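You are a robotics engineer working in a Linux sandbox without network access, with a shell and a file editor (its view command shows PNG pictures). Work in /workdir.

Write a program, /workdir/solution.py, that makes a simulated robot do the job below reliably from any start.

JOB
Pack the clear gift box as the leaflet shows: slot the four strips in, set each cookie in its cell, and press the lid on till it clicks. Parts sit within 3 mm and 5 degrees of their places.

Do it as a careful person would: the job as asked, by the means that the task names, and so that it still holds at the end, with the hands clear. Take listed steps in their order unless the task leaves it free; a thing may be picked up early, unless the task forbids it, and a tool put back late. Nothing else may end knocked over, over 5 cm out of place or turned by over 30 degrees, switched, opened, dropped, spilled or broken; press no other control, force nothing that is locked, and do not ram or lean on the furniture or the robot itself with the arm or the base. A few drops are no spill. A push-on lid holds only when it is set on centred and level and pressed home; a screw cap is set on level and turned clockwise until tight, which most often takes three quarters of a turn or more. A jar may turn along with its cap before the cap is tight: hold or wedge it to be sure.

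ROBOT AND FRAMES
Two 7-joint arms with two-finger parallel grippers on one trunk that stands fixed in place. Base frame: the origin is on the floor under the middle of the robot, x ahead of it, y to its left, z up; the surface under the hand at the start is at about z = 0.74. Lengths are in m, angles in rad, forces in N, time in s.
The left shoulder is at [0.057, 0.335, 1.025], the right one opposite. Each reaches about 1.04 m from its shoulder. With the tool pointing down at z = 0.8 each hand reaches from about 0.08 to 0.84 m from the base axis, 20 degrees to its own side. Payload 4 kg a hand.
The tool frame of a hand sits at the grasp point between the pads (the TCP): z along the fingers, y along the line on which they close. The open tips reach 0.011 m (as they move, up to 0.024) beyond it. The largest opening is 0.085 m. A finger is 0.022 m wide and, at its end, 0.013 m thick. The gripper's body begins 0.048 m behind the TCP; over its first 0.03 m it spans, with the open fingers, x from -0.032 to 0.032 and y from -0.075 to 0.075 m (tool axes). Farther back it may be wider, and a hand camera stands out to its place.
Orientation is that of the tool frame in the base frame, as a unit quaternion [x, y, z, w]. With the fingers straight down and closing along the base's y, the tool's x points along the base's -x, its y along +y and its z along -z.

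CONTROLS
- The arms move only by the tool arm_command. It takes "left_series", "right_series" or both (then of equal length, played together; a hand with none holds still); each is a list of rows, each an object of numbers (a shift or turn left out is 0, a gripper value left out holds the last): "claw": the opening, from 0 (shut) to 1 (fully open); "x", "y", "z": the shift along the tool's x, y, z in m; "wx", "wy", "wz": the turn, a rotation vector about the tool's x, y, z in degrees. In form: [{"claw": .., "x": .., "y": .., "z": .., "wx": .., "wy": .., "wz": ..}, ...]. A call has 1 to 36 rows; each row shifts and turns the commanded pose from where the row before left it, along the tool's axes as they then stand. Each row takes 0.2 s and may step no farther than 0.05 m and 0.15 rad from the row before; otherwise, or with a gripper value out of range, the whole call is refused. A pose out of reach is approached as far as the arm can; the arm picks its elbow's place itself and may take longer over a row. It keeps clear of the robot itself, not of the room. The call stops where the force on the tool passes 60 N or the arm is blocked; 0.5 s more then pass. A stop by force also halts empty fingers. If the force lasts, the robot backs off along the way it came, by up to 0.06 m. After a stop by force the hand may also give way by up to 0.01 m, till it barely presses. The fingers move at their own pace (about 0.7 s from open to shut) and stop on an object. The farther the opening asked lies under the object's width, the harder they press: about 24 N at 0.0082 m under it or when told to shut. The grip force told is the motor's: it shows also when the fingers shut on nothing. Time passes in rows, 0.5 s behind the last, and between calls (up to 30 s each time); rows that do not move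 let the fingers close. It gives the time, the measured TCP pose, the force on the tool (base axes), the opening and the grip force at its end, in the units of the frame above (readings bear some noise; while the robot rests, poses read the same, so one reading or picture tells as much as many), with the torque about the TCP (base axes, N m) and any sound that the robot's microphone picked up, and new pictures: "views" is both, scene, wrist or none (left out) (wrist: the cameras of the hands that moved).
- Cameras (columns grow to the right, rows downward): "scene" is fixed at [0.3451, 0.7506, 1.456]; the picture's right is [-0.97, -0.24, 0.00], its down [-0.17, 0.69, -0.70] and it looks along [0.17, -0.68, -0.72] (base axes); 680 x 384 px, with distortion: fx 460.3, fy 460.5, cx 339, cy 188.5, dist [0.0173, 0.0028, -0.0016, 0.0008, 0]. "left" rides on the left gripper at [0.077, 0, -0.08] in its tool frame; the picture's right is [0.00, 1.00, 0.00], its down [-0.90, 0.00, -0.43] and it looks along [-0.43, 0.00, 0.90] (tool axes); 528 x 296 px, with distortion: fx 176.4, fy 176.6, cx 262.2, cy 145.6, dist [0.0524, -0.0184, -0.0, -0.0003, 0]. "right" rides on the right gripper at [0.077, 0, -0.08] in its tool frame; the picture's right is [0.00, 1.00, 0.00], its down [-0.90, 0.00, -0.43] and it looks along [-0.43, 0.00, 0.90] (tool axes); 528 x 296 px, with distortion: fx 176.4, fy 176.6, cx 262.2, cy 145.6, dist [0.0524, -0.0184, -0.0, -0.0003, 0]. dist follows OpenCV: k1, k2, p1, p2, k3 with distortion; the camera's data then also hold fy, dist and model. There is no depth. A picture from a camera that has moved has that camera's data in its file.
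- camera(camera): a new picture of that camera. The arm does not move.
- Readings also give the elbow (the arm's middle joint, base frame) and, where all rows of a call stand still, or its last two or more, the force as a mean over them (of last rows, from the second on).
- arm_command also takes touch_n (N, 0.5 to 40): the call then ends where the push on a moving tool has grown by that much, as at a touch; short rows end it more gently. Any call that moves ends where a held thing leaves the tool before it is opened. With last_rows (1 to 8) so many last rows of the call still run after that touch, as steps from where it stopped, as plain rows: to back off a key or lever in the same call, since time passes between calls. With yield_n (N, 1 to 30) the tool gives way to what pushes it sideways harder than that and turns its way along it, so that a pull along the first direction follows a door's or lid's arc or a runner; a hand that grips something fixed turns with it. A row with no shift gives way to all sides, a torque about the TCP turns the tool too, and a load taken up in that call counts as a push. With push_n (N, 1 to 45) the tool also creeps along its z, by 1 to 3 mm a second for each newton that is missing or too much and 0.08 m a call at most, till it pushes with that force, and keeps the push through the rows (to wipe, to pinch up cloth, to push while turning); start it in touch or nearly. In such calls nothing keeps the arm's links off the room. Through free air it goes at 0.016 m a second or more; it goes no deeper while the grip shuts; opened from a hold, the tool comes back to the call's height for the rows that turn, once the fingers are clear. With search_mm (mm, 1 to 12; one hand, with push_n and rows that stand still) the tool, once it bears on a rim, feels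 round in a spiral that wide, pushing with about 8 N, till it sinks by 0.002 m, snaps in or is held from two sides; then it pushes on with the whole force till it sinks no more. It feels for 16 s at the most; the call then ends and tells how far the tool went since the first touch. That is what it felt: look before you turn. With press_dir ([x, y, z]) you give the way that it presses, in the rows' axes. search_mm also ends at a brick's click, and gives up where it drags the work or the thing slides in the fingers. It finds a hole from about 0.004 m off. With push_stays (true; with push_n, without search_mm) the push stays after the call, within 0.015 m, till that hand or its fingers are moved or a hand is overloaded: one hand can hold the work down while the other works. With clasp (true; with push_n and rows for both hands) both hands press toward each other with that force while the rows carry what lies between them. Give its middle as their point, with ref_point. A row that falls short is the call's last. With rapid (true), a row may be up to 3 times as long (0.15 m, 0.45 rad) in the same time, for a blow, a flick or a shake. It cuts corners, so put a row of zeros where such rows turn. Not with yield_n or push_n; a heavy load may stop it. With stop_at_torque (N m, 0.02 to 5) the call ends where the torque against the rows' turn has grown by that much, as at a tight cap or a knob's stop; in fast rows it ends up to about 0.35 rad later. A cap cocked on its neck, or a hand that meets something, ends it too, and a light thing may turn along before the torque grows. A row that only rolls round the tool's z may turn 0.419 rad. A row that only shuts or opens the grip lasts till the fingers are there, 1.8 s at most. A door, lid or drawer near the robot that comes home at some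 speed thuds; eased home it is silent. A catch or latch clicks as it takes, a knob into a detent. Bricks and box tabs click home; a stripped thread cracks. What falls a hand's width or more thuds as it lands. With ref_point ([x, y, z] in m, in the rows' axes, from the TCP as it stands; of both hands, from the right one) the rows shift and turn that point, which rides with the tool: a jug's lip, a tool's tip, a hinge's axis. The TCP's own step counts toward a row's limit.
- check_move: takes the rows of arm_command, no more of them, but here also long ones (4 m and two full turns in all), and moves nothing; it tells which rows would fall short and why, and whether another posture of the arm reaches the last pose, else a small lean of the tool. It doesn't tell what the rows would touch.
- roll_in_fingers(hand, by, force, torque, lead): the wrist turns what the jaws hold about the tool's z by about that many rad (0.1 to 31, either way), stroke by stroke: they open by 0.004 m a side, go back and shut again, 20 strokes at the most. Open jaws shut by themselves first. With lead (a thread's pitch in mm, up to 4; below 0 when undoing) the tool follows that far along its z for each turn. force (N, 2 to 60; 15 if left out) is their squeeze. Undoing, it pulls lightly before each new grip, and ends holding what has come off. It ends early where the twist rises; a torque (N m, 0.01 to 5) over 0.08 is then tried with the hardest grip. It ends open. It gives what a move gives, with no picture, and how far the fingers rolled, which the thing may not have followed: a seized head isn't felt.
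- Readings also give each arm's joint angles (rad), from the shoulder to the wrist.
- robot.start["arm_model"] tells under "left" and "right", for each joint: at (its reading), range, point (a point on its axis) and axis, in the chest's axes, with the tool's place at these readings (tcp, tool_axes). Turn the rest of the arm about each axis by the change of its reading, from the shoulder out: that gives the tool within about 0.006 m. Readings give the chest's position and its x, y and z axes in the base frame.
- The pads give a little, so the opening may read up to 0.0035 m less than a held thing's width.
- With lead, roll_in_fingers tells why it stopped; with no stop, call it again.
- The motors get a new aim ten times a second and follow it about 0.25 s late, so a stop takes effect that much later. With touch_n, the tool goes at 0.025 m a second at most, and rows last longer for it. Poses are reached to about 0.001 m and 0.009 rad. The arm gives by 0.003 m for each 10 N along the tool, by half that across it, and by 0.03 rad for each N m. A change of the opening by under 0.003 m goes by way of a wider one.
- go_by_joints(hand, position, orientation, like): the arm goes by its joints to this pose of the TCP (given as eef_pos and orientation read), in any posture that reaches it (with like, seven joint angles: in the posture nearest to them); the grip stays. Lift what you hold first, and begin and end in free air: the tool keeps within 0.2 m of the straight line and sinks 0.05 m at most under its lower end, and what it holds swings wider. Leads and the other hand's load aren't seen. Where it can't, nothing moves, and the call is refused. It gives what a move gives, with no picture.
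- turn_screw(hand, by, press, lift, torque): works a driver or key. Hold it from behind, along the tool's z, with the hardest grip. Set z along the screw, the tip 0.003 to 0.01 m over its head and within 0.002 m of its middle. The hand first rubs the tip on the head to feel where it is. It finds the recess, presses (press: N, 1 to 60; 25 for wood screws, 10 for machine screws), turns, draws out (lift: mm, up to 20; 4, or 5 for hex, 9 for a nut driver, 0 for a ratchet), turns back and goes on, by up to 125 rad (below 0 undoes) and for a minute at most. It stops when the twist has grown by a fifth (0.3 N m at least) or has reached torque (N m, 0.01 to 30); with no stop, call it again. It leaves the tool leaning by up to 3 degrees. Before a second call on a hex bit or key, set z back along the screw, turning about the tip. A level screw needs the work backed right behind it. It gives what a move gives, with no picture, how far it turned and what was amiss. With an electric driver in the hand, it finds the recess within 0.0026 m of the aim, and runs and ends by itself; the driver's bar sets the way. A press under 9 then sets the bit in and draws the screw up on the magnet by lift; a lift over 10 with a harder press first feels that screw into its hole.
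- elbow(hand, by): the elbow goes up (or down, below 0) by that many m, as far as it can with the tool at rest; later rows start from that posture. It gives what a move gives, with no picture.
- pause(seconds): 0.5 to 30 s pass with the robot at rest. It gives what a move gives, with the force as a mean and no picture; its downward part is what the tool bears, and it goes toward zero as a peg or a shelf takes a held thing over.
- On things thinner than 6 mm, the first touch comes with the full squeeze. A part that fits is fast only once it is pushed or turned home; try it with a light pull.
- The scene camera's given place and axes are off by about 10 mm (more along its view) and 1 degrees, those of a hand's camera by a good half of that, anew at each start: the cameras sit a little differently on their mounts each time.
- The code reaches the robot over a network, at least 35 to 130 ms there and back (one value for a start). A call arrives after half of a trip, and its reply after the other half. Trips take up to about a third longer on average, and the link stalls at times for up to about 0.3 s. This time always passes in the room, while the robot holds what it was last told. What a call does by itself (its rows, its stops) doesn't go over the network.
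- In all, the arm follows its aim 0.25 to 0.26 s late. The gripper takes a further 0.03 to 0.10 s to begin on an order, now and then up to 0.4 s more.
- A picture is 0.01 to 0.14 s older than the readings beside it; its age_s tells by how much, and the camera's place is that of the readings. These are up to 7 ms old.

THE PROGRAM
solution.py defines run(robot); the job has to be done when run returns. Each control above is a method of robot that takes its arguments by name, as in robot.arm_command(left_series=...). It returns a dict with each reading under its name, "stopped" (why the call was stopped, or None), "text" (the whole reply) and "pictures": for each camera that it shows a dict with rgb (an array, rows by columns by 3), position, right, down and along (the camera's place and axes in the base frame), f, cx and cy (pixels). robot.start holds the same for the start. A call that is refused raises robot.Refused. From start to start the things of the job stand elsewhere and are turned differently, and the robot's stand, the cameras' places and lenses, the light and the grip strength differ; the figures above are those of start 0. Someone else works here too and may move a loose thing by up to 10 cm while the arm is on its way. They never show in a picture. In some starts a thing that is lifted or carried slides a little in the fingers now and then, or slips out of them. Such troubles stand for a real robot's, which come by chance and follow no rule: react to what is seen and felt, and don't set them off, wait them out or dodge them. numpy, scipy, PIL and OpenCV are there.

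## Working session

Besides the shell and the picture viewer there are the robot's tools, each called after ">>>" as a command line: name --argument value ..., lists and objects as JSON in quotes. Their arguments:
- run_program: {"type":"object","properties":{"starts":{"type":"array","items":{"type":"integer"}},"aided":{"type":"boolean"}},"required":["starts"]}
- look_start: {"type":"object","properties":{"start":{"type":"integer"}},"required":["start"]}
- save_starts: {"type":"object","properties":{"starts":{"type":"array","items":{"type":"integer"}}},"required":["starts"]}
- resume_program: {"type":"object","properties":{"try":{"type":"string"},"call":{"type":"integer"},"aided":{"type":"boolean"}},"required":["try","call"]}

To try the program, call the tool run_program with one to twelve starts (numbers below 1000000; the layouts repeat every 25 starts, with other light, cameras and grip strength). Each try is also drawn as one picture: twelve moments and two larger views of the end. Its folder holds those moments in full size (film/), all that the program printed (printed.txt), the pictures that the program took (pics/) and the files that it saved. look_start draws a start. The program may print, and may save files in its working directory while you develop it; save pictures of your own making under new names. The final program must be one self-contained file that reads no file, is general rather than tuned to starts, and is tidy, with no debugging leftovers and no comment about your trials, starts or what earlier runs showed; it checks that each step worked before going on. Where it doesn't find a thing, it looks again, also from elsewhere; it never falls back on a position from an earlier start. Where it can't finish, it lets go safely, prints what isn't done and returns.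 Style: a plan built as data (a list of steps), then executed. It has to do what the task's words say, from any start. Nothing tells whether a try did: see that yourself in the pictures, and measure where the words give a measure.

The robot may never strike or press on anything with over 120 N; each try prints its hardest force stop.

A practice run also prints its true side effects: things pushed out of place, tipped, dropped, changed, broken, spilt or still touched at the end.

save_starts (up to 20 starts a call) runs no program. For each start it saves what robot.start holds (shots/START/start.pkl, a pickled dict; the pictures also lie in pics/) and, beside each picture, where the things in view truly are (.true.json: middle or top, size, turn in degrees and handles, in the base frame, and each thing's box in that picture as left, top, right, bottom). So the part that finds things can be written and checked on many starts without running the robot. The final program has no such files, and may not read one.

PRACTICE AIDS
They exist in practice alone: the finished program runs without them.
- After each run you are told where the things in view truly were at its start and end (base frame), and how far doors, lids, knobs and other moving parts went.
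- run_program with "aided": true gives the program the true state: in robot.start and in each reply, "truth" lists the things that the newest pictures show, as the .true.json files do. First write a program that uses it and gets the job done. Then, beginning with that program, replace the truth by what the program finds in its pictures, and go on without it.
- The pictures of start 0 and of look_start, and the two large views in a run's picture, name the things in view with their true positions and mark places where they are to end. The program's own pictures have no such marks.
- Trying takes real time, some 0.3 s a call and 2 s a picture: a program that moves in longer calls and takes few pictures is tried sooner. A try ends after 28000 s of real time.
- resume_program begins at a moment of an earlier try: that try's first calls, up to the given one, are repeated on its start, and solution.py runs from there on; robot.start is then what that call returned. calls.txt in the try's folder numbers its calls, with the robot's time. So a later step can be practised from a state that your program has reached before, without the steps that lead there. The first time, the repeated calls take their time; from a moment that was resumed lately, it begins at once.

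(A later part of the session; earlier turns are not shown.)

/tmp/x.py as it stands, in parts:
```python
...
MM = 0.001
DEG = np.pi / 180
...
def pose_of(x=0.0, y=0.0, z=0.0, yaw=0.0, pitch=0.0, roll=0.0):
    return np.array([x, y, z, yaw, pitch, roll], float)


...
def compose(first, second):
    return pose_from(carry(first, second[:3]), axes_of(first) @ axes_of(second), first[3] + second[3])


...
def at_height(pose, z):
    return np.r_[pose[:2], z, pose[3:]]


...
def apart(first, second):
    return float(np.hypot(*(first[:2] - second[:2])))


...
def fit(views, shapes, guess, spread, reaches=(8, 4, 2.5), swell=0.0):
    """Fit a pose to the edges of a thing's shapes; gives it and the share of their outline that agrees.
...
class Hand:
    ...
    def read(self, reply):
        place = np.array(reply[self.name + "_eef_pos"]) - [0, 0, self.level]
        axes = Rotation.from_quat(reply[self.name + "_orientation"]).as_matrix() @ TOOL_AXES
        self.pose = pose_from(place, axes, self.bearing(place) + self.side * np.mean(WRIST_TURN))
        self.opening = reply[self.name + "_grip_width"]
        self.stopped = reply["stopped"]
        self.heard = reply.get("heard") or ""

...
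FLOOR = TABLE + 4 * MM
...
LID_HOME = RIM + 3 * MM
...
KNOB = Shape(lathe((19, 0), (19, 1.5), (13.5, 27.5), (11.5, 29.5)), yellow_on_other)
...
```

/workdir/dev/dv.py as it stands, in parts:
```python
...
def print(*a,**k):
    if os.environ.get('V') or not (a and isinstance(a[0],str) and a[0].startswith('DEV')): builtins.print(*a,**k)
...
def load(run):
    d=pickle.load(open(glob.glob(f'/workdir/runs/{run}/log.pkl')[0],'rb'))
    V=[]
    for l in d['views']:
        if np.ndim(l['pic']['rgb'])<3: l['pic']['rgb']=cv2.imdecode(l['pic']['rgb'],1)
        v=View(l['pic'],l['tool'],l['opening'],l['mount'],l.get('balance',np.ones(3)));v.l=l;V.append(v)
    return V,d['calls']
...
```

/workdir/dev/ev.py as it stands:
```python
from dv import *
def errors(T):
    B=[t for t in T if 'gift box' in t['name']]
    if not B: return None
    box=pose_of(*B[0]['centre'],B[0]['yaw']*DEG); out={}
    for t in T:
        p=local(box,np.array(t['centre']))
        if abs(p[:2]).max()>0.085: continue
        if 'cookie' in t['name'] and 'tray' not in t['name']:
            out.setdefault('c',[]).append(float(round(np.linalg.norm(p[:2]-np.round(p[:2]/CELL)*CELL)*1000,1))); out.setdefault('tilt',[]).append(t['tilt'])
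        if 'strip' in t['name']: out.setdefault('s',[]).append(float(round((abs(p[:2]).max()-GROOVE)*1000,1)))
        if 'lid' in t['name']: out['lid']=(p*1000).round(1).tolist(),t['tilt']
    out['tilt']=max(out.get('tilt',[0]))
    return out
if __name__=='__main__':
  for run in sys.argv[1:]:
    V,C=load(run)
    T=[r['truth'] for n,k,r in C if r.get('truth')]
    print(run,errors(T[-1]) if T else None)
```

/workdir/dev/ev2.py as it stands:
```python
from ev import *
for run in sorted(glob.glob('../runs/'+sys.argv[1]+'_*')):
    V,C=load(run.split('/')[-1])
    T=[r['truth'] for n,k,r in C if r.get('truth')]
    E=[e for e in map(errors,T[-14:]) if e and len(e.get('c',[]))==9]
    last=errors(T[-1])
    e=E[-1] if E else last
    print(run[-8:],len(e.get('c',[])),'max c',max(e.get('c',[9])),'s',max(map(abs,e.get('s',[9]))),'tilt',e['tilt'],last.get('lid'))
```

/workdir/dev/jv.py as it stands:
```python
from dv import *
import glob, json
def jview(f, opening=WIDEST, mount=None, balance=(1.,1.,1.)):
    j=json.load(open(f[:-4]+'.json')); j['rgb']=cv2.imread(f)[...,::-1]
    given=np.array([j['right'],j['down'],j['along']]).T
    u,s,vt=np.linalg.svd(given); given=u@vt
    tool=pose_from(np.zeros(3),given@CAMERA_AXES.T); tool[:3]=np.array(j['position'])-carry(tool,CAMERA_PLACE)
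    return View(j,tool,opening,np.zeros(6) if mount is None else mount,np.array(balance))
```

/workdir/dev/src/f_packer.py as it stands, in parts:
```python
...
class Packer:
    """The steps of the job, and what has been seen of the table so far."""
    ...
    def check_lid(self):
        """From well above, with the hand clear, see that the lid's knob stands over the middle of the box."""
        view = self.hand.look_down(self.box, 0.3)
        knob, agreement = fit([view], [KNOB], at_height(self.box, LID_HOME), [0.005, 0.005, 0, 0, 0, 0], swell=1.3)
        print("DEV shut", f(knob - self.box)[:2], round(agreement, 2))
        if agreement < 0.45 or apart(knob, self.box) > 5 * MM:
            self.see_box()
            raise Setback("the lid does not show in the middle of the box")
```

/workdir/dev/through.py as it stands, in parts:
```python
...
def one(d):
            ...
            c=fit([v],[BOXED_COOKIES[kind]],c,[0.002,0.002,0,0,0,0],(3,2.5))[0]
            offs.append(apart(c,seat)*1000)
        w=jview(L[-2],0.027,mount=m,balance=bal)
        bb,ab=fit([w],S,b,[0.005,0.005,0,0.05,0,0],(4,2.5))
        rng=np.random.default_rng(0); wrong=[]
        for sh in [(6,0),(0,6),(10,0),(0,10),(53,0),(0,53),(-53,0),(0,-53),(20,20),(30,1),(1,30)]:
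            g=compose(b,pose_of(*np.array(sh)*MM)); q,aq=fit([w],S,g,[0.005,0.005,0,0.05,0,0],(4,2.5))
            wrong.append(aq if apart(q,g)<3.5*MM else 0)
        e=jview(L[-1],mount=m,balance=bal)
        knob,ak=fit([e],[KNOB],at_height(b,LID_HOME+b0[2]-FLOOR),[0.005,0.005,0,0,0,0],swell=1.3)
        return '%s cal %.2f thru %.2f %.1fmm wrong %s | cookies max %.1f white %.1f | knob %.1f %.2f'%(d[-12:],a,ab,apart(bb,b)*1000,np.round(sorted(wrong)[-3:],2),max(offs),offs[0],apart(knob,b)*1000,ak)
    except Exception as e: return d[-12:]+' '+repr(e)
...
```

View /workdir/dev/m1.png

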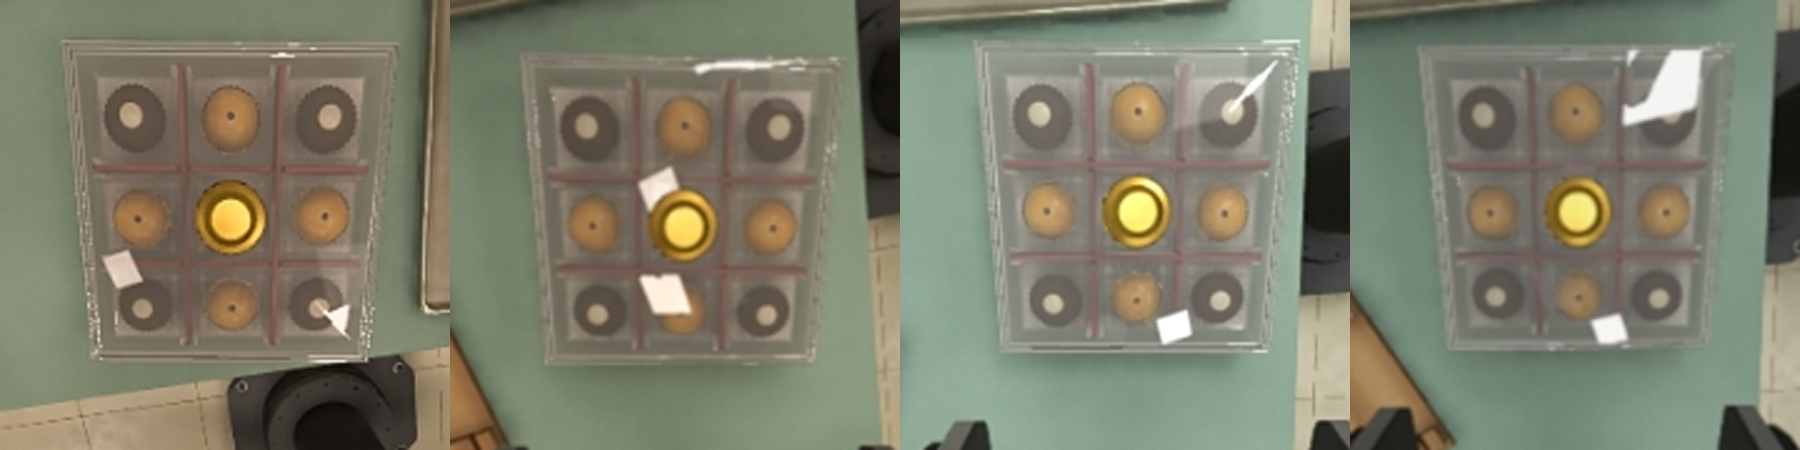

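```bash
cd /workdir/dev; python - <<'E'
s=open('through.py').read()
a=s.index("        offs=[]"); b=s.index("        e=jview(L[-1]")
s=s[:a]+s[b:]
a=s.index("        return '%s cal"); b=s.index("    except")
s=s[:a]+'''        out=d[-12:]+' %.1f %.2f'%(apart(knob,b)*1000,ak)
        for reach in ((4,2.5),):
            g=at_height(b,LID_HOME+b0[2]-FLOOR)
            k,a=fit([e],[KNOB],g,[0.005,0.005,0,0,0,0],reach,swell=1.3)
            bad=0
            for sh in [(8,0),(0,8),(-8,0),(0,-8),(15,0),(53,0),(0,53),(30,30)]:
                h=compose(g,pose_of(*np.array(sh)*MM)); q,aq=fit([e],[KNOB],h,[0.005,0.005,0,0,0,0],reach,swell=1.3)
                bad=max(bad,aq if apart(q,h)<5*MM and sh[0]<50 and sh[1]<50 else 0)
            out+=' | %.1f %.2f wrong %.2f'%(apart(k,b)*1000,a,bad)
        return out
'''+s[b:]
open('through2.py','w').write(s)
E
OMP_NUM_THREADS=1 timeout 550 python through2.py '044_start50[5-7]' '045_start51[3-5]' '055_start53[0-5]' '060_start53[6-9]' '060_start54[3-6]' '063_start55[0-9]'
cat > liddrop4.py <<'E'


# ---- experiment: the first look through the lid fails, and the lid's pose in the hand is off by 3 mm
_held, _stands, _seen = lid_in_hand, Packer.box_stands, []
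def _standing(self, view):
    if self.hand.load and self.hand.load.name == "lid" and not _seen:
        _seen.append(1)
        print("BLIND")
        return False
    return _stands(self, view)
def lid_in_hand(view):
    turn = np.random.default_rng(int(abs(view.tool[0]) * 1e6)).uniform(0, 6.28)
    print("OFF", round(turn / DEG))
    return _held(view) + pose_of(3 * MM * np.cos(turn), 3 * MM * np.sin(turn))
Packer.box_stands = _standing
E
```

```text
044_start505 0.3 1.00 | 0.3 1.00 wrong 0.00
044_start506 1.7 0.69 | 1.5 0.79 wrong 0.00
044_start507 1.8 0.98 | 1.8 0.95 wrong 0.00
045_start513 1.1 0.81 | 1.0 0.81 wrong 0.00
045_start514 0.5 1.00 | 0.5 1.00 wrong 0.00
045_start515 1.9 1.00 | 1.9 1.00 wrong 0.00
055_start530 1.1 1.00 | 1.1 1.00 wrong 0.00
055_start531 0.3 1.00 | 0.3 1.00 wrong 0.00
055_start532 1.3 1.00 | 1.3 0.98 wrong 0.00
055_start533 1.0 1.00 | 1.0 1.00 wrong 0.00
055_start534 5.1 0.70 | 2.0 1.00 wrong 0.63
055_start535 2.4 0.64 | 0.4 1.00 wrong 0.62
060_start536 0.3 0.90 | 0.3 0.90 wrong 0.00
060_start537 0.3 1.00 | 0.3 1.00 wrong 0.00
060_start538 1.0 1.00 | 1.0 1.00 wrong 0.00
060_start539 0.9 0.98 | 0.9 0.98 wrong 0.65
060_start543 2.7 1.00 | 2.7 1.00 wrong 0.10
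060_start544 0.9 1.00 | 0.9 1.00 wrong 0.00
060_start545 1.1 1.00 | 1.1 1.00 wrong 0.00
060_start546 0.2 0.90 | 0.2 0.90 wrong 0.00
063_start550 0.1 1.00 | 0.1 1.00 wrong 0.00
063_start551 1.0 0.98 | 1.0 0.98 wrong 0.00
063_start552 0.5 0.90 | 0.5 0.90 wrong 0.00
063_start553 0.6 1.00 | 0.6 1.00 wrong 0.00
063_start554 1.3 1.00 | 1.3 1.00 wrong 0.00
063_start555 0.7 1.00 | 0.7 1.00 wrong 0.00
063_start556 1.1 1.00 | 1.1 1.00 wrong 0.00
063_start557 1.3 1.00 | 1.3 1.00 wrong 0.00
063_start558 0.4 1.00 | 0.4 1.00 wrong 0.00
063_start559 1.0 0.88 | 1.0 0.88 wrong 0.00
```

```bash
cd /workdir/dev; python - <<'E'
p='src/f_packer.py'; s=open(p).read()
old='''        knob, agreement = fit([view], [KNOB], at_height(self.box, LID_HOME), [0.005, 0.005, 0, 0, 0, 0], swell=1.3)
'''
new='''        seat = at_height(self.box, LID_HOME)
        knob, agreement = fit([view], [KNOB], seat, [0.005, 0.005, 0, 0, 0, 0], (4, 2.5), swell=1.3)
'''
assert old in s
open(p,'w').write(s.replace(old,new))
E
python mkfinal.py /tmp/x.py; cat src/*.py liddrop4.py wrap.py > ../solution.py
```

```text
undefined set()
never read {None, '__init__', '_'}
unused in top_edge {'eye'}
unused in top_and_ends {'eye'}
unused in lid_edge {'eye'}
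1518 lines; over 120: 0 max 120
```

>>> run_program --starts '[309,310,311,312,313,314]' --aided true

```text
start 309: the program ran to its end; ended at 760 s after 334 calls; force stops 0; side effects: none; picture: runs/064_start309/film.png
truly, at the start (base frame, m): clear gift box middle [0.5, 0.151, 0.758], turned -98.0 degrees; red divider strip middle [0.661, 0.252, 0.76], turned -79.0 degrees; red divider strip middle [0.694, 0.258, 0.76], turned -79.0 degrees; red divider strip middle [0.726, 0.264, 0.76], turned -79.0 degrees; red divider strip middle [0.758, 0.27, 0.76], turned -79.0 degrees; white sugar cookie middle [0.629, -0.086, 0.757], turned 8.0 degrees; yellow pineapple cookie middle [0.58, -0.172, 0.753], turned -129.0 degrees; yellow pineapple cookie middle [0.684, -0.162, 0.753], turned -53.0 degrees; yellow pineapple cookie middle [0.62, -0.028, 0.757], turned -55.0 degrees; yellow pineapple cookie middle [0.768, -0.216, 0.753], turned -51.0 degrees; brown cocoa cookie middle [0.648, 0.098, 0.753], turned 8.0 degrees; brown cocoa cookie middle [0.456, -0.189, 0.753], turned 71.0 degrees; brown cocoa cookie middle [0.512, -0.066, 0.757], turned 174.0 degrees; brown cocoa cookie middle [0.747, 0.069, 0.753], turned -72.0 degrees; clear square lid middle [0.545, 0.442, 0.76], turned -91.0 degrees; yellow fluted disc middle [0.497, -0.281, 0.761], turned -90.0 degrees
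truly, at the end (base frame, m): clear gift box middle [0.525, 0.222, 0.758], turned -99.0 degrees; red divider strip middle [0.551, 0.218, 0.756], turned -99.0 degrees; red divider strip middle [0.499, 0.226, 0.756], turned -99.0 degrees; red divider strip middle [0.529, 0.248, 0.756], turned -9.0 degrees; red divider strip middle [0.521, 0.195, 0.756], turned -9.0 degrees; white sugar cookie middle [0.524, 0.222, 0.757], turned 12.0 degrees; yellow pineapple cookie middle [0.517, 0.17, 0.757], turned -35.0 degrees; yellow pineapple cookie middle [0.577, 0.214, 0.757], turned -171.0 degrees; yellow pineapple cookie middle [0.532, 0.274, 0.757], turned -27.0 degrees; yellow pineapple cookie middle [0.473, 0.229, 0.757], turned -49.0 degrees; brown cocoa cookie middle [0.464, 0.177, 0.757], turned 9.0 degrees; brown cocoa cookie middle [0.57, 0.162, 0.757], turned 75.0 degrees; brown cocoa cookie middle [0.585, 0.267, 0.757], turned 178.0 degrees; brown cocoa cookie middle [0.48, 0.283, 0.757], turned -73.0 degrees; clear square lid middle [0.525, 0.222, 0.787], turned -9.0 degrees; green dotted ring middle [0.497, -0.453, 0.765], turned -90.0 degrees
22 e the right camera on the box: the views of the box disagree
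313 BLIND
315 OFF 222
334 The box is packed and shut.

start 310: the program ran to its end; ended at 736 s after 318 calls; force stops 0; side effects: none; picture: runs/064_start310/film.png
truly, at the start (base frame, m): clear gift box middle [0.469, 0.145, 0.758], turned 169.0 degrees; red divider strip middle [0.647, 0.21, 0.76], turned -82.0 degrees; red divider strip middle [0.679, 0.215, 0.76], turned -82.0 degrees; red divider strip middle [0.712, 0.219, 0.76], turned -82.0 degrees; red divider strip middle [0.745, 0.224, 0.76], turned -82.0 degrees; white sugar cookie middle [0.631, 0.063, 0.753], turned 63.0 degrees; yellow pineapple cookie middle [0.371, -0.046, 0.753], turned -52.0 degrees; yellow pineapple cookie middle [0.475, -0.071, 0.757], turned 96.0 degrees; yellow pineapple cookie middle [0.433, -0.184, 0.753], turned 121.0 degrees; yellow pineapple cookie middle [0.681, -0.028, 0.757], turned 25.0 degrees; brown cocoa cookie middle [0.748, -0.173, 0.753], turned 120.0 degrees; brown cocoa cookie middle [0.526, -0.169, 0.753], turned 112.0 degrees; brown cocoa cookie middle [0.554, -0.061, 0.757], turned -141.0 degrees; brown cocoa cookie middle [0.676, -0.189, 0.753], turned 29.0 degrees; clear square lid middle [0.464, 0.364, 0.76], turned 81.0 degrees; long cookie tray middle [0.558, -0.057, 0.744], turned -90.0 degrees
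truly, at the end (base frame, m): clear gift box middle [0.467, 0.144, 0.758], turned 169.0 degrees; red divider strip middle [0.441, 0.149, 0.756], turned -101.0 degrees; red divider strip middle [0.493, 0.139, 0.756], turned -101.0 degrees; red divider strip middle [0.472, 0.17, 0.756], turned -11.0 degrees; red divider strip middle [0.462, 0.118, 0.756], turned -11.0 degrees; white sugar cookie middle [0.467, 0.144, 0.757], turned 63.0 degrees; yellow pineapple cookie middle [0.476, 0.196, 0.757], turned 9.0 degrees; yellow pineapple cookie middle [0.414, 0.154, 0.757], turned 150.0 degrees; yellow pineapple cookie middle [0.457, 0.091, 0.757], turned 62.0 degrees; yellow pineapple cookie middle [0.519, 0.135, 0.757], turned 45.0 degrees; brown cocoa cookie middle [0.425, 0.207, 0.757], turned 118.0 degrees; brown cocoa cookie middle [0.529, 0.187, 0.757], turned 117.0 degrees; brown cocoa cookie middle [0.404, 0.101, 0.757], turned -156.0 degrees; brown cocoa cookie middle [0.508, 0.081, 0.757], turned 33.0 degrees; clear square lid middle [0.467, 0.144, 0.787], turned 169.0 degrees; green dotted ring middle [0.447, -0.453, 0.765], turned -90.0 degrees
209 cell (1, 1): the brown cookie is no longer where it was seen
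297 BLIND
299 OFF 246
318 The box is packed and shut.

start 311: the program ran to its end; ended at 744 s after 326 calls; force stops 0; side effects: none; picture: runs/064_start311/film.png
truly, at the start (base frame, m): clear gift box middle [0.502, 0.184, 0.758], turned -6.0 degrees; red divider strip middle [0.684, 0.332, 0.76], turned -98.0 degrees; red divider strip middle [0.716, 0.327, 0.76], turned -98.0 degrees; red divider strip middle [0.749, 0.322, 0.76], turned -98.0 degrees; red divider strip middle [0.782, 0.318, 0.76], turned -98.0 degrees; white sugar cookie middle [0.573, -0.13, 0.753], turned 160.0 degrees; yellow pineapple cookie middle [0.593, 0.029, 0.757], turned 145.0 degrees; yellow pineapple cookie middle [0.753, 0.023, 0.757], turned 77.0 degrees; yellow pineapple cookie middle [0.824, -0.102, 0.753], turned -50.0 degrees; yellow pineapple cookie middle [0.663, 0.042, 0.757], turned 27.0 degrees; brown cocoa cookie middle [0.66, -0.159, 0.753], turned -93.0 degrees; brown cocoa cookie middle [0.757, -0.151, 0.753], turned 155.0 degrees; brown cocoa cookie middle [0.732, 0.154, 0.753], turned 142.0 degrees; brown cocoa cookie middle [0.792, 0.091, 0.753], turned -90.0 degrees; clear square lid middle [0.526, 0.402, 0.76], turned -77.0 degrees; yellow fluted disc middle [0.497, -0.231, 0.761], turned -90.0 degrees
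truly, at the end (base frame, m): clear gift box middle [0.571, 0.16, 0.758], turned -7.0 degrees; red divider strip middle [0.597, 0.157, 0.756], turned -97.0 degrees; red divider strip middle [0.544, 0.163, 0.756], turned -97.0 degrees; red divider strip middle [0.574, 0.186, 0.756], turned 173.0 degrees; red divider strip middle [0.568, 0.134, 0.756], turned 173.0 degrees; yellow pineapple cookie middle [0.623, 0.154, 0.757], turned -142.0 degrees; yellow pineapple cookie middle [0.577, 0.213, 0.757], turned 69.0 degrees; yellow pineapple cookie middle [0.564, 0.109, 0.757], turned 7.0 degrees; yellow pineapple cookie middle [0.517, 0.167, 0.757], turned 31.0 degrees; brown cocoa cookie middle [0.63, 0.206, 0.757], turned -93.0 degrees; brown cocoa cookie middle [0.524, 0.22, 0.757], turned 153.0 degrees; brown cocoa cookie middle [0.512, 0.114, 0.757], turned 145.0 degrees; brown cocoa cookie middle [0.616, 0.101, 0.757], turned -95.0 degrees; clear square lid middle [0.571, 0.16, 0.787], turned -7.0 degrees; long cookie tray middle [0.621, -0.051, 0.744], turned -75.0 degrees; green dotted ring middle [0.497, -0.403, 0.765], turned -90.0 degrees
22 e the right camera on the box: the views of the box disagree
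317 BLIND
319 OFF 251
326 The box is packed and shut.

start 312: the program ran to its end; ended at 821 s after 370 calls; force stops 0; side effects: none; picture: runs/064_start312/film.png
truly, at the start (base frame, m): clear gift box middle [0.364, 0.137, 0.758], turned -91.0 degrees; red divider strip middle [0.503, 0.21, 0.76], turned -93.0 degrees; red divider strip middle [0.536, 0.208, 0.76], turned -93.0 degrees; red divider strip middle [0.569, 0.207, 0.76], turned -93.0 degrees; red divider strip middle [0.602, 0.205, 0.76], turned -93.0 degrees; white sugar cookie middle [0.578, 0.035, 0.753], turned 36.0 degrees; yellow pineapple cookie middle [0.277, -0.083, 0.753], turned -114.0 degrees; yellow pineapple cookie middle [0.463, -0.152, 0.753], turned -174.0 degrees; yellow pineapple cookie middle [0.364, -0.079, 0.757], turned -62.0 degrees; yellow pineapple cookie middle [0.501, 0.062, 0.753], turned -55.0 degrees; brown cocoa cookie middle [0.527, -0.195, 0.753], turned 105.0 degrees; brown cocoa cookie middle [0.519, -0.03, 0.757], turned -95.0 degrees; brown cocoa cookie middle [0.328, -0.017, 0.757], turned 121.0 degrees; brown cocoa cookie middle [0.56, 0.093, 0.753], turned 90.0 degrees; clear square lid middle [0.37, 0.409, 0.76], turned 167.0 degrees; wooden strip rack middle [0.552, 0.208, 0.749], turned -93.0 degrees
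truly, at the end (base frame, m): clear gift box middle [0.367, 0.136, 0.758], turned -91.0 degrees; red divider strip middle [0.341, 0.136, 0.756], turned -91.0 degrees; red divider strip middle [0.394, 0.136, 0.756], turned -91.0 degrees; red divider strip middle [0.367, 0.162, 0.756], turned 179.0 degrees; red divider strip middle [0.367, 0.11, 0.756], turned 179.0 degrees; yellow pineapple cookie middle [0.314, 0.138, 0.757], turned -113.0 degrees; yellow pineapple cookie middle [0.421, 0.135, 0.757], turned 115.0 degrees; yellow pineapple cookie middle [0.369, 0.19, 0.757], turned -52.0 degrees; yellow pineapple cookie middle [0.366, 0.082, 0.757], turned 14.0 degrees; brown cocoa cookie middle [0.419, 0.083, 0.757], turned 112.0 degrees; brown cocoa cookie middle [0.421, 0.189, 0.757], turned -100.0 degrees; brown cocoa cookie middle [0.315, 0.19, 0.757], turned 112.0 degrees; brown cocoa cookie middle [0.313, 0.084, 0.757], turned 82.0 degrees; clear square lid middle [0.367, 0.136, 0.787], turned 179.0 degrees; green dotted ring middle [0.347, -0.453, 0.765], turned -90.0 degrees; white guide ring middle [0.433, -0.453, 0.761], turned -90.0 degrees
129 cell (0, 0): the white cookie is no longer where it was seen
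292 BLIND
294 OFF 122
309 press the lid on: the lid rests on the rim
337 ng left the tool; the commanded pose is now the measured one
363 OFF 111
370 The box is packed and shut.

start 313: the program ran to its end; ended at 700 s after 304 calls; force stops 0; side effects: none; picture: runs/064_start313/film.png
truly, at the start (base frame, m): clear gift box middle [0.533, 0.197, 0.758], turned -97.0 degrees; red divider strip middle [0.685, 0.312, 0.76], turned -61.0 degrees; red divider strip middle [0.714, 0.328, 0.76], turned -61.0 degrees; red divider strip middle [0.743, 0.344, 0.76], turned -61.0 degrees; red divider strip middle [0.772, 0.36, 0.76], turned -61.0 degrees; white sugar cookie middle [0.68, 0.172, 0.753], turned 41.0 degrees; yellow pineapple cookie middle [0.532, 0.041, 0.757], turned 162.0 degrees; yellow pineapple cookie middle [0.641, -0.155, 0.753], turned 5.0 degrees; yellow pineapple cookie middle [0.522, -0.137, 0.753], turned -165.0 degrees; yellow pineapple cookie middle [0.694, -0.139, 0.753], turned 96.0 degrees; brown cocoa cookie middle [0.453, -0.114, 0.753], turned -118.0 degrees; brown cocoa cookie middle [0.832, -0.093, 0.753], turned 104.0 degrees; brown cocoa cookie middle [0.637, 0.005, 0.757], turned -32.0 degrees; brown cocoa cookie middle [0.742, 0.105, 0.753], turned 3.0 degrees; clear square lid middle [0.512, 0.498, 0.76], turned -83.0 degrees; yellow fluted disc middle [0.497, -0.231, 0.761], turned -90.0 degrees
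truly, at the end (base frame, m): clear gift box middle [0.535, 0.196, 0.758], turned -97.0 degrees; red divider strip middle [0.509, 0.199, 0.756], turned -97.0 degrees; red divider strip middle [0.562, 0.193, 0.756], turned -97.0 degrees; red divider strip middle [0.539, 0.222, 0.756], turned -7.0 degrees; red divider strip middle [0.532, 0.169, 0.756], turned -7.0 degrees; white sugar cookie middle [0.537, 0.196, 0.757], turned 42.0 degrees; yellow pineapple cookie middle [0.529, 0.141, 0.757], turned -138.0 degrees; yellow pineapple cookie middle [0.542, 0.249, 0.757], turned 148.0 degrees; yellow pineapple cookie middle [0.483, 0.202, 0.757], turned -170.0 degrees; yellow pineapple cookie middle [0.588, 0.189, 0.757], turned 54.0 degrees; brown cocoa cookie middle [0.476, 0.149, 0.757], turned -129.0 degrees; brown cocoa cookie middle [0.582, 0.135, 0.757], turned 102.0 degrees; brown cocoa cookie middle [0.489, 0.256, 0.757], turned -31.0 degrees; brown cocoa cookie middle [0.595, 0.242, 0.757], turned 8.0 degrees; clear square lid middle [0.535, 0.196, 0.787], turned -7.0 degrees; green dotted ring middle [0.497, -0.403, 0.765], turned -90.0 degrees
295 BLIND
297 OFF 186
304 The box is packed and shut.

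start 314: the program ran to its end; ended at 695 s after 309 calls; force stops 0; side effects: none; picture: runs/064_start314/film.png
truly, at the start (base frame, m): 
truly, at the end (base frame, m): 
294 BLIND
296 OFF 160
309 The box is packed and shut.
```

```bash
cd /workdir/dev; python ev2.py 064; for s in 309 310 311 312 313 314; do echo == $s; grep -E "lid touch|OFF|BLIND|shut|press the lid" ../runs/064_start$s/dev.txt | cut -c1-170; done; sed -n '/^29[0-9]/,$p' ../runs/064_start312/dev.txt | cut -c1-200; cat ../runs/064_start312/printed.txt
```

```text
start309 9 max c 1.5 s 0.7 tilt 0 ([0.0, 0.0, 29.0], 0)
start310 9 max c 1.3 s 0.1 tilt 0 ([0.0, 0.0, 29.0], 0)
start311 9 max c 2.0 s 0.6 tilt 0 ([0.0, 0.0, 29.0], 0)
start312 9 max c 1.3 s 0.6 tilt 0 ([0.0, 0.0, 29.0], 0)
start313 9 max c 2.2 s 0.6 tilt 0 ([0.0, 0.0, 29.0], 0)
start314 9 max c 2.2 s 0.6 tilt 0 ([0.0, 0.0, 29.0], 0)
== 309
313 BLIND
315 OFF 222
317 lid touch [ 0.1 -0.3  8.5 -0.1  0.2 -0.1] 
320 lid touch [ 0.  -0.5  8.4 -0.1  0.2 -0.1] 
323 lid touch [-0.  -0.3  8.3 -0.1  0.3 -0.2] 
326 lid touch [ 0.1  0.2  8.1 -0.1 -0.  -0.3] 
329 lid touch [ 0.1 -0.1  0.9 -0.1  0.1 -0. ] 
332 done press the lid on
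334 shut [-0.5 -1.8] 1.0
334 The box is packed and shut.
== 310
297 BLIND
299 OFF 246
301 lid touch [ 0.8  0.1  8.8 -0.2  0.3 -0. ] 
304 lid touch [ 0.6 -0.2  8.6 -0.1  0.2 -0.2] 
307 lid touch [-0.3 -0.1  8.4 -0.1  0.1 -0.1] 
310 lid touch [ 0.4  1.2  8.4 -0.1  0.1 -0.1] 
313 lid touch [ 0.5  0.5  0.9 -0.1  0.1 -0. ] 
316 done press the lid on
318 shut [-1.6 -0.8] 1.0
318 The box is packed and shut.
== 311
317 BLIND
319 OFF 251
321 lid touch [ 0.   0.   1.6 -0.2 -0.   0.1] 
324 done press the lid on
326 shut [ 2.4 -0.2] 1.0
326 The box is packed and shut.
== 312
292 BLIND
294 OFF 122
296 lid touch [-0.3 -0.3  8.6 -0.   0.2  0.2] 
299 lid touch [-0.6 -0.5  9.  -0.2  0.2  0.1] 
302 lid touch [-0.2 -0.3  8.7 -0.   0.2  0.4] 
305 lid touch [-0.4  0.2  6.7 -0.2  0.2  0.1] 
308 lid touch [-0.2  0.7  8.6 -0.2  0.2  0.2] 
309 press the lid on: the lid rests on the rim
337 press the lid on: the left arm was stopped: stopped in row 9 (left hand): the held thing left the tool; the commanded pose is now the measured one
363 OFF 111
365 lid touch [ 0.1 -0.2  1.2 -0.2  0.1 -0.1] 
368 done press the lid on
370 shut [ 2.  -0.2] 1.0
370 The box is packed and shut.
== 313
295 BLIND
297 OFF 186
299 lid touch [ 0.2 -0.6  1.3 -0.1  0.1  0.1] 
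302 done press the lid on
304 shut [-2.3 -0.3] 1.0
304 The box is packed and shut.
== 314
294 BLIND
296 OFF 160
298 lid touch [-0.3  0.1  6.7  0.  -0.1 -0. ] 
301 lid touch [-0.6  0.4  7.1 -0.1 -0.2 -0.1] 
304 lid touch [-0.1 -0.3  1.1 -0.1 -0.  -0.1] 
307 done press the lid on
309 shut [-0.2 -1.4] 1.0
309 The box is packed and shut.
292 BLIND
294 stands [ 0.9  0.5 -0.1] 0.86
294 OFF 122
294 held [  0.4   0.1 -29.1   5.1   0.2   0. ] 0.86
296 lid touch [-0.3 -0.3  8.6 -0.   0.2  0.2] 
299 lid touch [-0.6 -0.5  9.  -0.2  0.2  0.1] 
302 lid touch [-0.2 -0.3  8.7 -0.   0.2  0.4] 
305 lid touch [-0.4  0.2  6.7 -0.2  0.2  0.1] 
308 lid touch [-0.2  0.7  8.6 -0.2  0.2  0.2] 
309 press the lid on: the lid rests on the rim
326 knob [370.6 409.3 749.4   0.    2.    1.4] 0.182 0.83
326 knob [370.6 409.3 749.4  -0.    2.    1.4] 0.174 0.83
326 knob [370.6 409.3 749.4   0.    2.    1.4] 0.162 0.83
326 knob [561.6 223.8 768.8   0.  -50.1   2.4] 0.154 0.11
326 knob [561.8 227.9 771.4  -0.  -17.6 -12. ] 0.152 0.07
326 knob [528.6 191.3 778.1  -0.  -41.4  -0.4] 0.147 0.2
326 knob [523.2 184.5 772.    0.    1.3 -18.6] 0.146 0.04
326 knob [520.7 183.5 760.    0.  -43.7  -1.8] 0.146 0.1
326 knob [510.8 197.7 793.3   0.    0.1  -9.7] 0.147 0.12
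326 knob [514.1 196.1 789.6   0.   -1.7 -10. ] 0.147 0.12
326 knob [511.  196.5 790.2   0.  -27.9  -6.3] 0.147 0.14
326 knob [498.4 209.3 803.6  -0.  -37.3   5.8] 0.148 0.12
326 slipped [370.6 409.3 749.4  -9.    1.7   1.7]
328 box [-0.   0.1  0.  -0.7] 0.95 0.95 0.95
328 landed (0, 0) [0.  1.1] 1.0
328 landed (1, 0) [ 1.2 -0.4] 1.0
328 landed (0, 1) [1.4 0.9] 1.0
328 landed (-1, 0) [-0.1  0.5] 1.0
328 landed (0, -1) [ 0.  -0.6] 1.0
328 landed (1, 1) [-0.2  0.4] 0.98
328 landed (-1, 1) [0.1 0.2] 1.0
328 landed (1, -1) [0.1 0.3] 0.98
328 landed (-1, -1) [0.  0.2] 1.0
330 box [ 0.  -0.   0.   0.1] 0.95 0.96 0.96
334 lid [370.2 409.1 752.   81.9  -0.    0. ] [-0.4 -1.5] 0.77
336 grip lid [ -0.   -0.  -29.3  -0.    0.   -0. ] 0.0269 [ 0.8  0.5 -0.3]
337 press the lid on: the left arm was stopped: stopped in row 9 (left hand): the held thing left the tool; the commanded pose is now the measured one
350 knob [370.3 409.1 749.2   0.    1.3   1.8] 0.183 0.84
350 knob [370.3 409.1 749.2   0.    1.3   1.8] 0.175 0.84
350 knob [370.3 409.1 749.2   0.    1.3   1.8] 0.163 0.84
350 knob [558.8 222.6 772.2  -0.  -50.7   3.4] 0.153 0.15
350 knob [559.7 227.  769.8   0.  -25.9 -14.5] 0.152 0.08
350 knob [539.5 186.4 768.9  -0.  -40.9  -2.2] 0.147 0.18
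350 knob [549.4 181.  758.4   0.  -17.3  -9.2] 0.146 0.16
350 knob [519.3 202.3 780.    0.   -0.    0. ] 0.146 0.0
350 knob [516.6 206.8 786.5   0.  -31.2   2.4] 0.146 0.07
350 knob [500.9 212.2 799.5   0.  -22.6  16.5] 0.146 0.12
350 knob [508.  211.6 805.5   0.  -62.5 -23.9] 0.147 0.06
350 knob [505.  208.3 826.2 180.  -71.1 160.7] 0.147 0.06
350 slipped [370.3 409.1 749.2  -9.    1.    2. ]
352 box [0.  0.2 0.  0. ] 0.97 0.97 0.97
352 landed (0, 0) [0.  0.9] 1.0
352 landed (1, 0) [ 1.2 -0.5] 1.0
352 landed (0, 1) [1.3 1. ] 1.0
352 landed (-1, 0) [-0.   0.5] 1.0
352 landed (0, -1) [ 0.  -0.8] 0.96
352 landed (1, 1) [-0.1  0.3] 1.0
352 landed (-1, 1) [0.1 0.2] 1.0
352 landed (1, -1) [-0.   0.3] 0.98
352 landed (-1, -1) [-0.   0.2] 1.0
354 box [ 0. -0.  0. -0.] 0.97 0.97 0.97
358 lid [369.9 408.8 752.   81.6  -0.    0. ] [-0.4 -1.6] 0.77
360 grip lid [  0.2  -0.1 -29.   -0.   -0.    0. ] 0.0268 [-0.2  0.4  1.7]
363 stands [0.2 0.9 0.1] 0.87
363 OFF 111
363 held [  0.1   0.  -38.4  -0.4   0.4  -0. ] 0.65
365 lid touch [ 0.1 -0.2  1.2 -0.2  0.1 -0.1] 
366 HEARD snap
366 lid press 22 [-0.4 -0.6  0.1 -0.2  0.  -0.2] [-1.1 -0.5  0.3] snap
368 done press the lid on
370 shut [ 2.  -0.2] 1.0
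370 done check the lid
370 The box is packed and shut.
129 cell (0, 0): the white cookie is no longer where it was seen
292 BLIND
294 OFF 122
309 press the lid on: the lid rests on the rim
337 ng left the tool; the commanded pose is now the measured one
363 OFF 111
370 The box is packed and shut.
```

View /workdir/runs/064_start312/film.png

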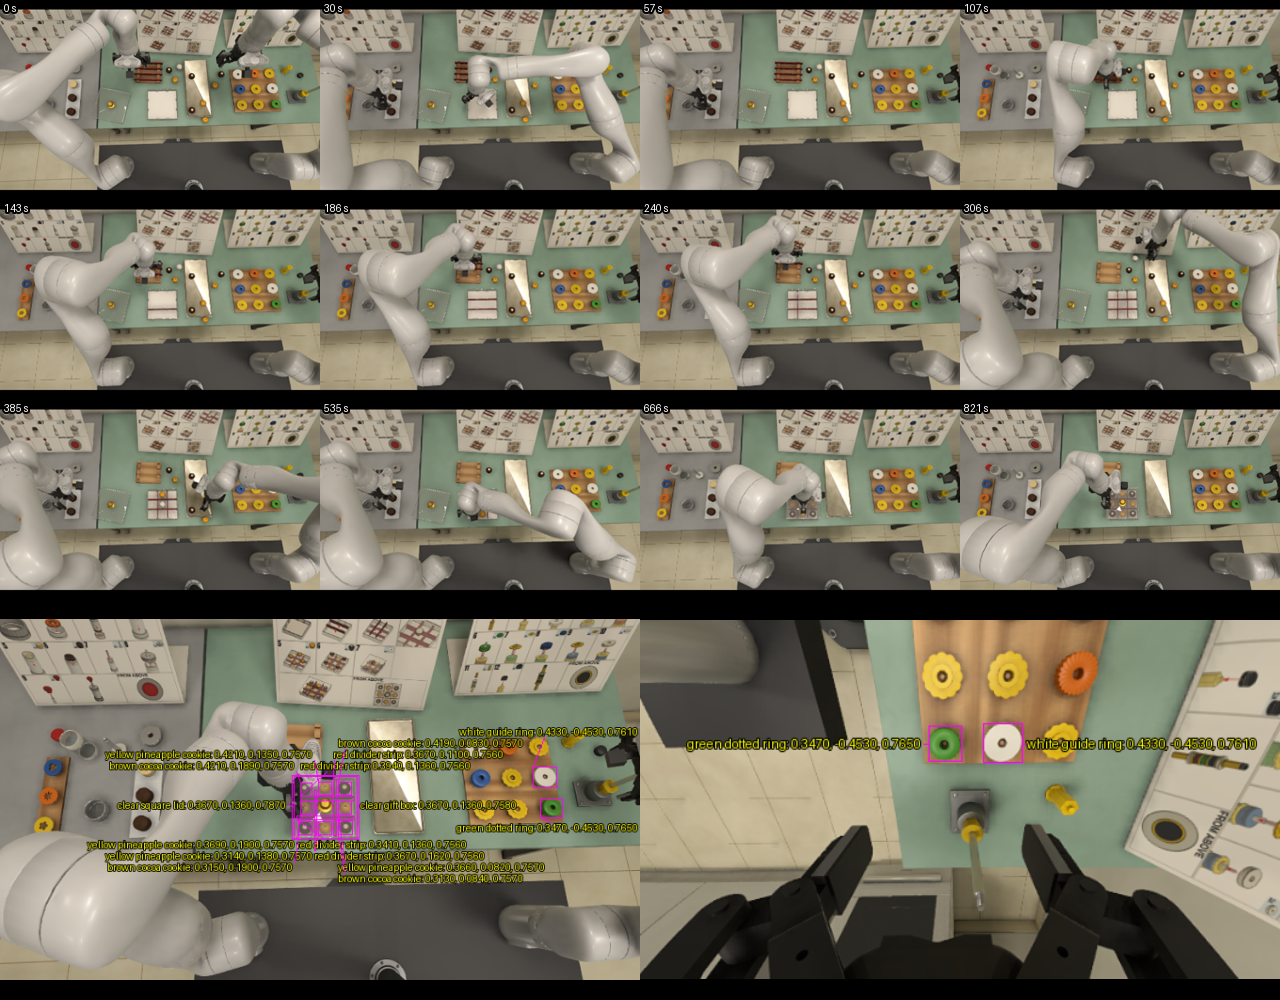

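```bash
cd /workdir/dev; python mkfinal.py; cp ../solution.py final_v16.py; rm -rf src_v16; cp -r src src_v16; grep -n -i -E "DEV|truth|open\(|start [0-9]" ../solution.py | head
```

```text
undefined set()
never read {None, '__init__', '_'}
unused in top_edge {'eye'}
unused in top_and_ends {'eye'}
unused in lid_edge {'eye'}
1518 lines; over 120: 0 max 120
```

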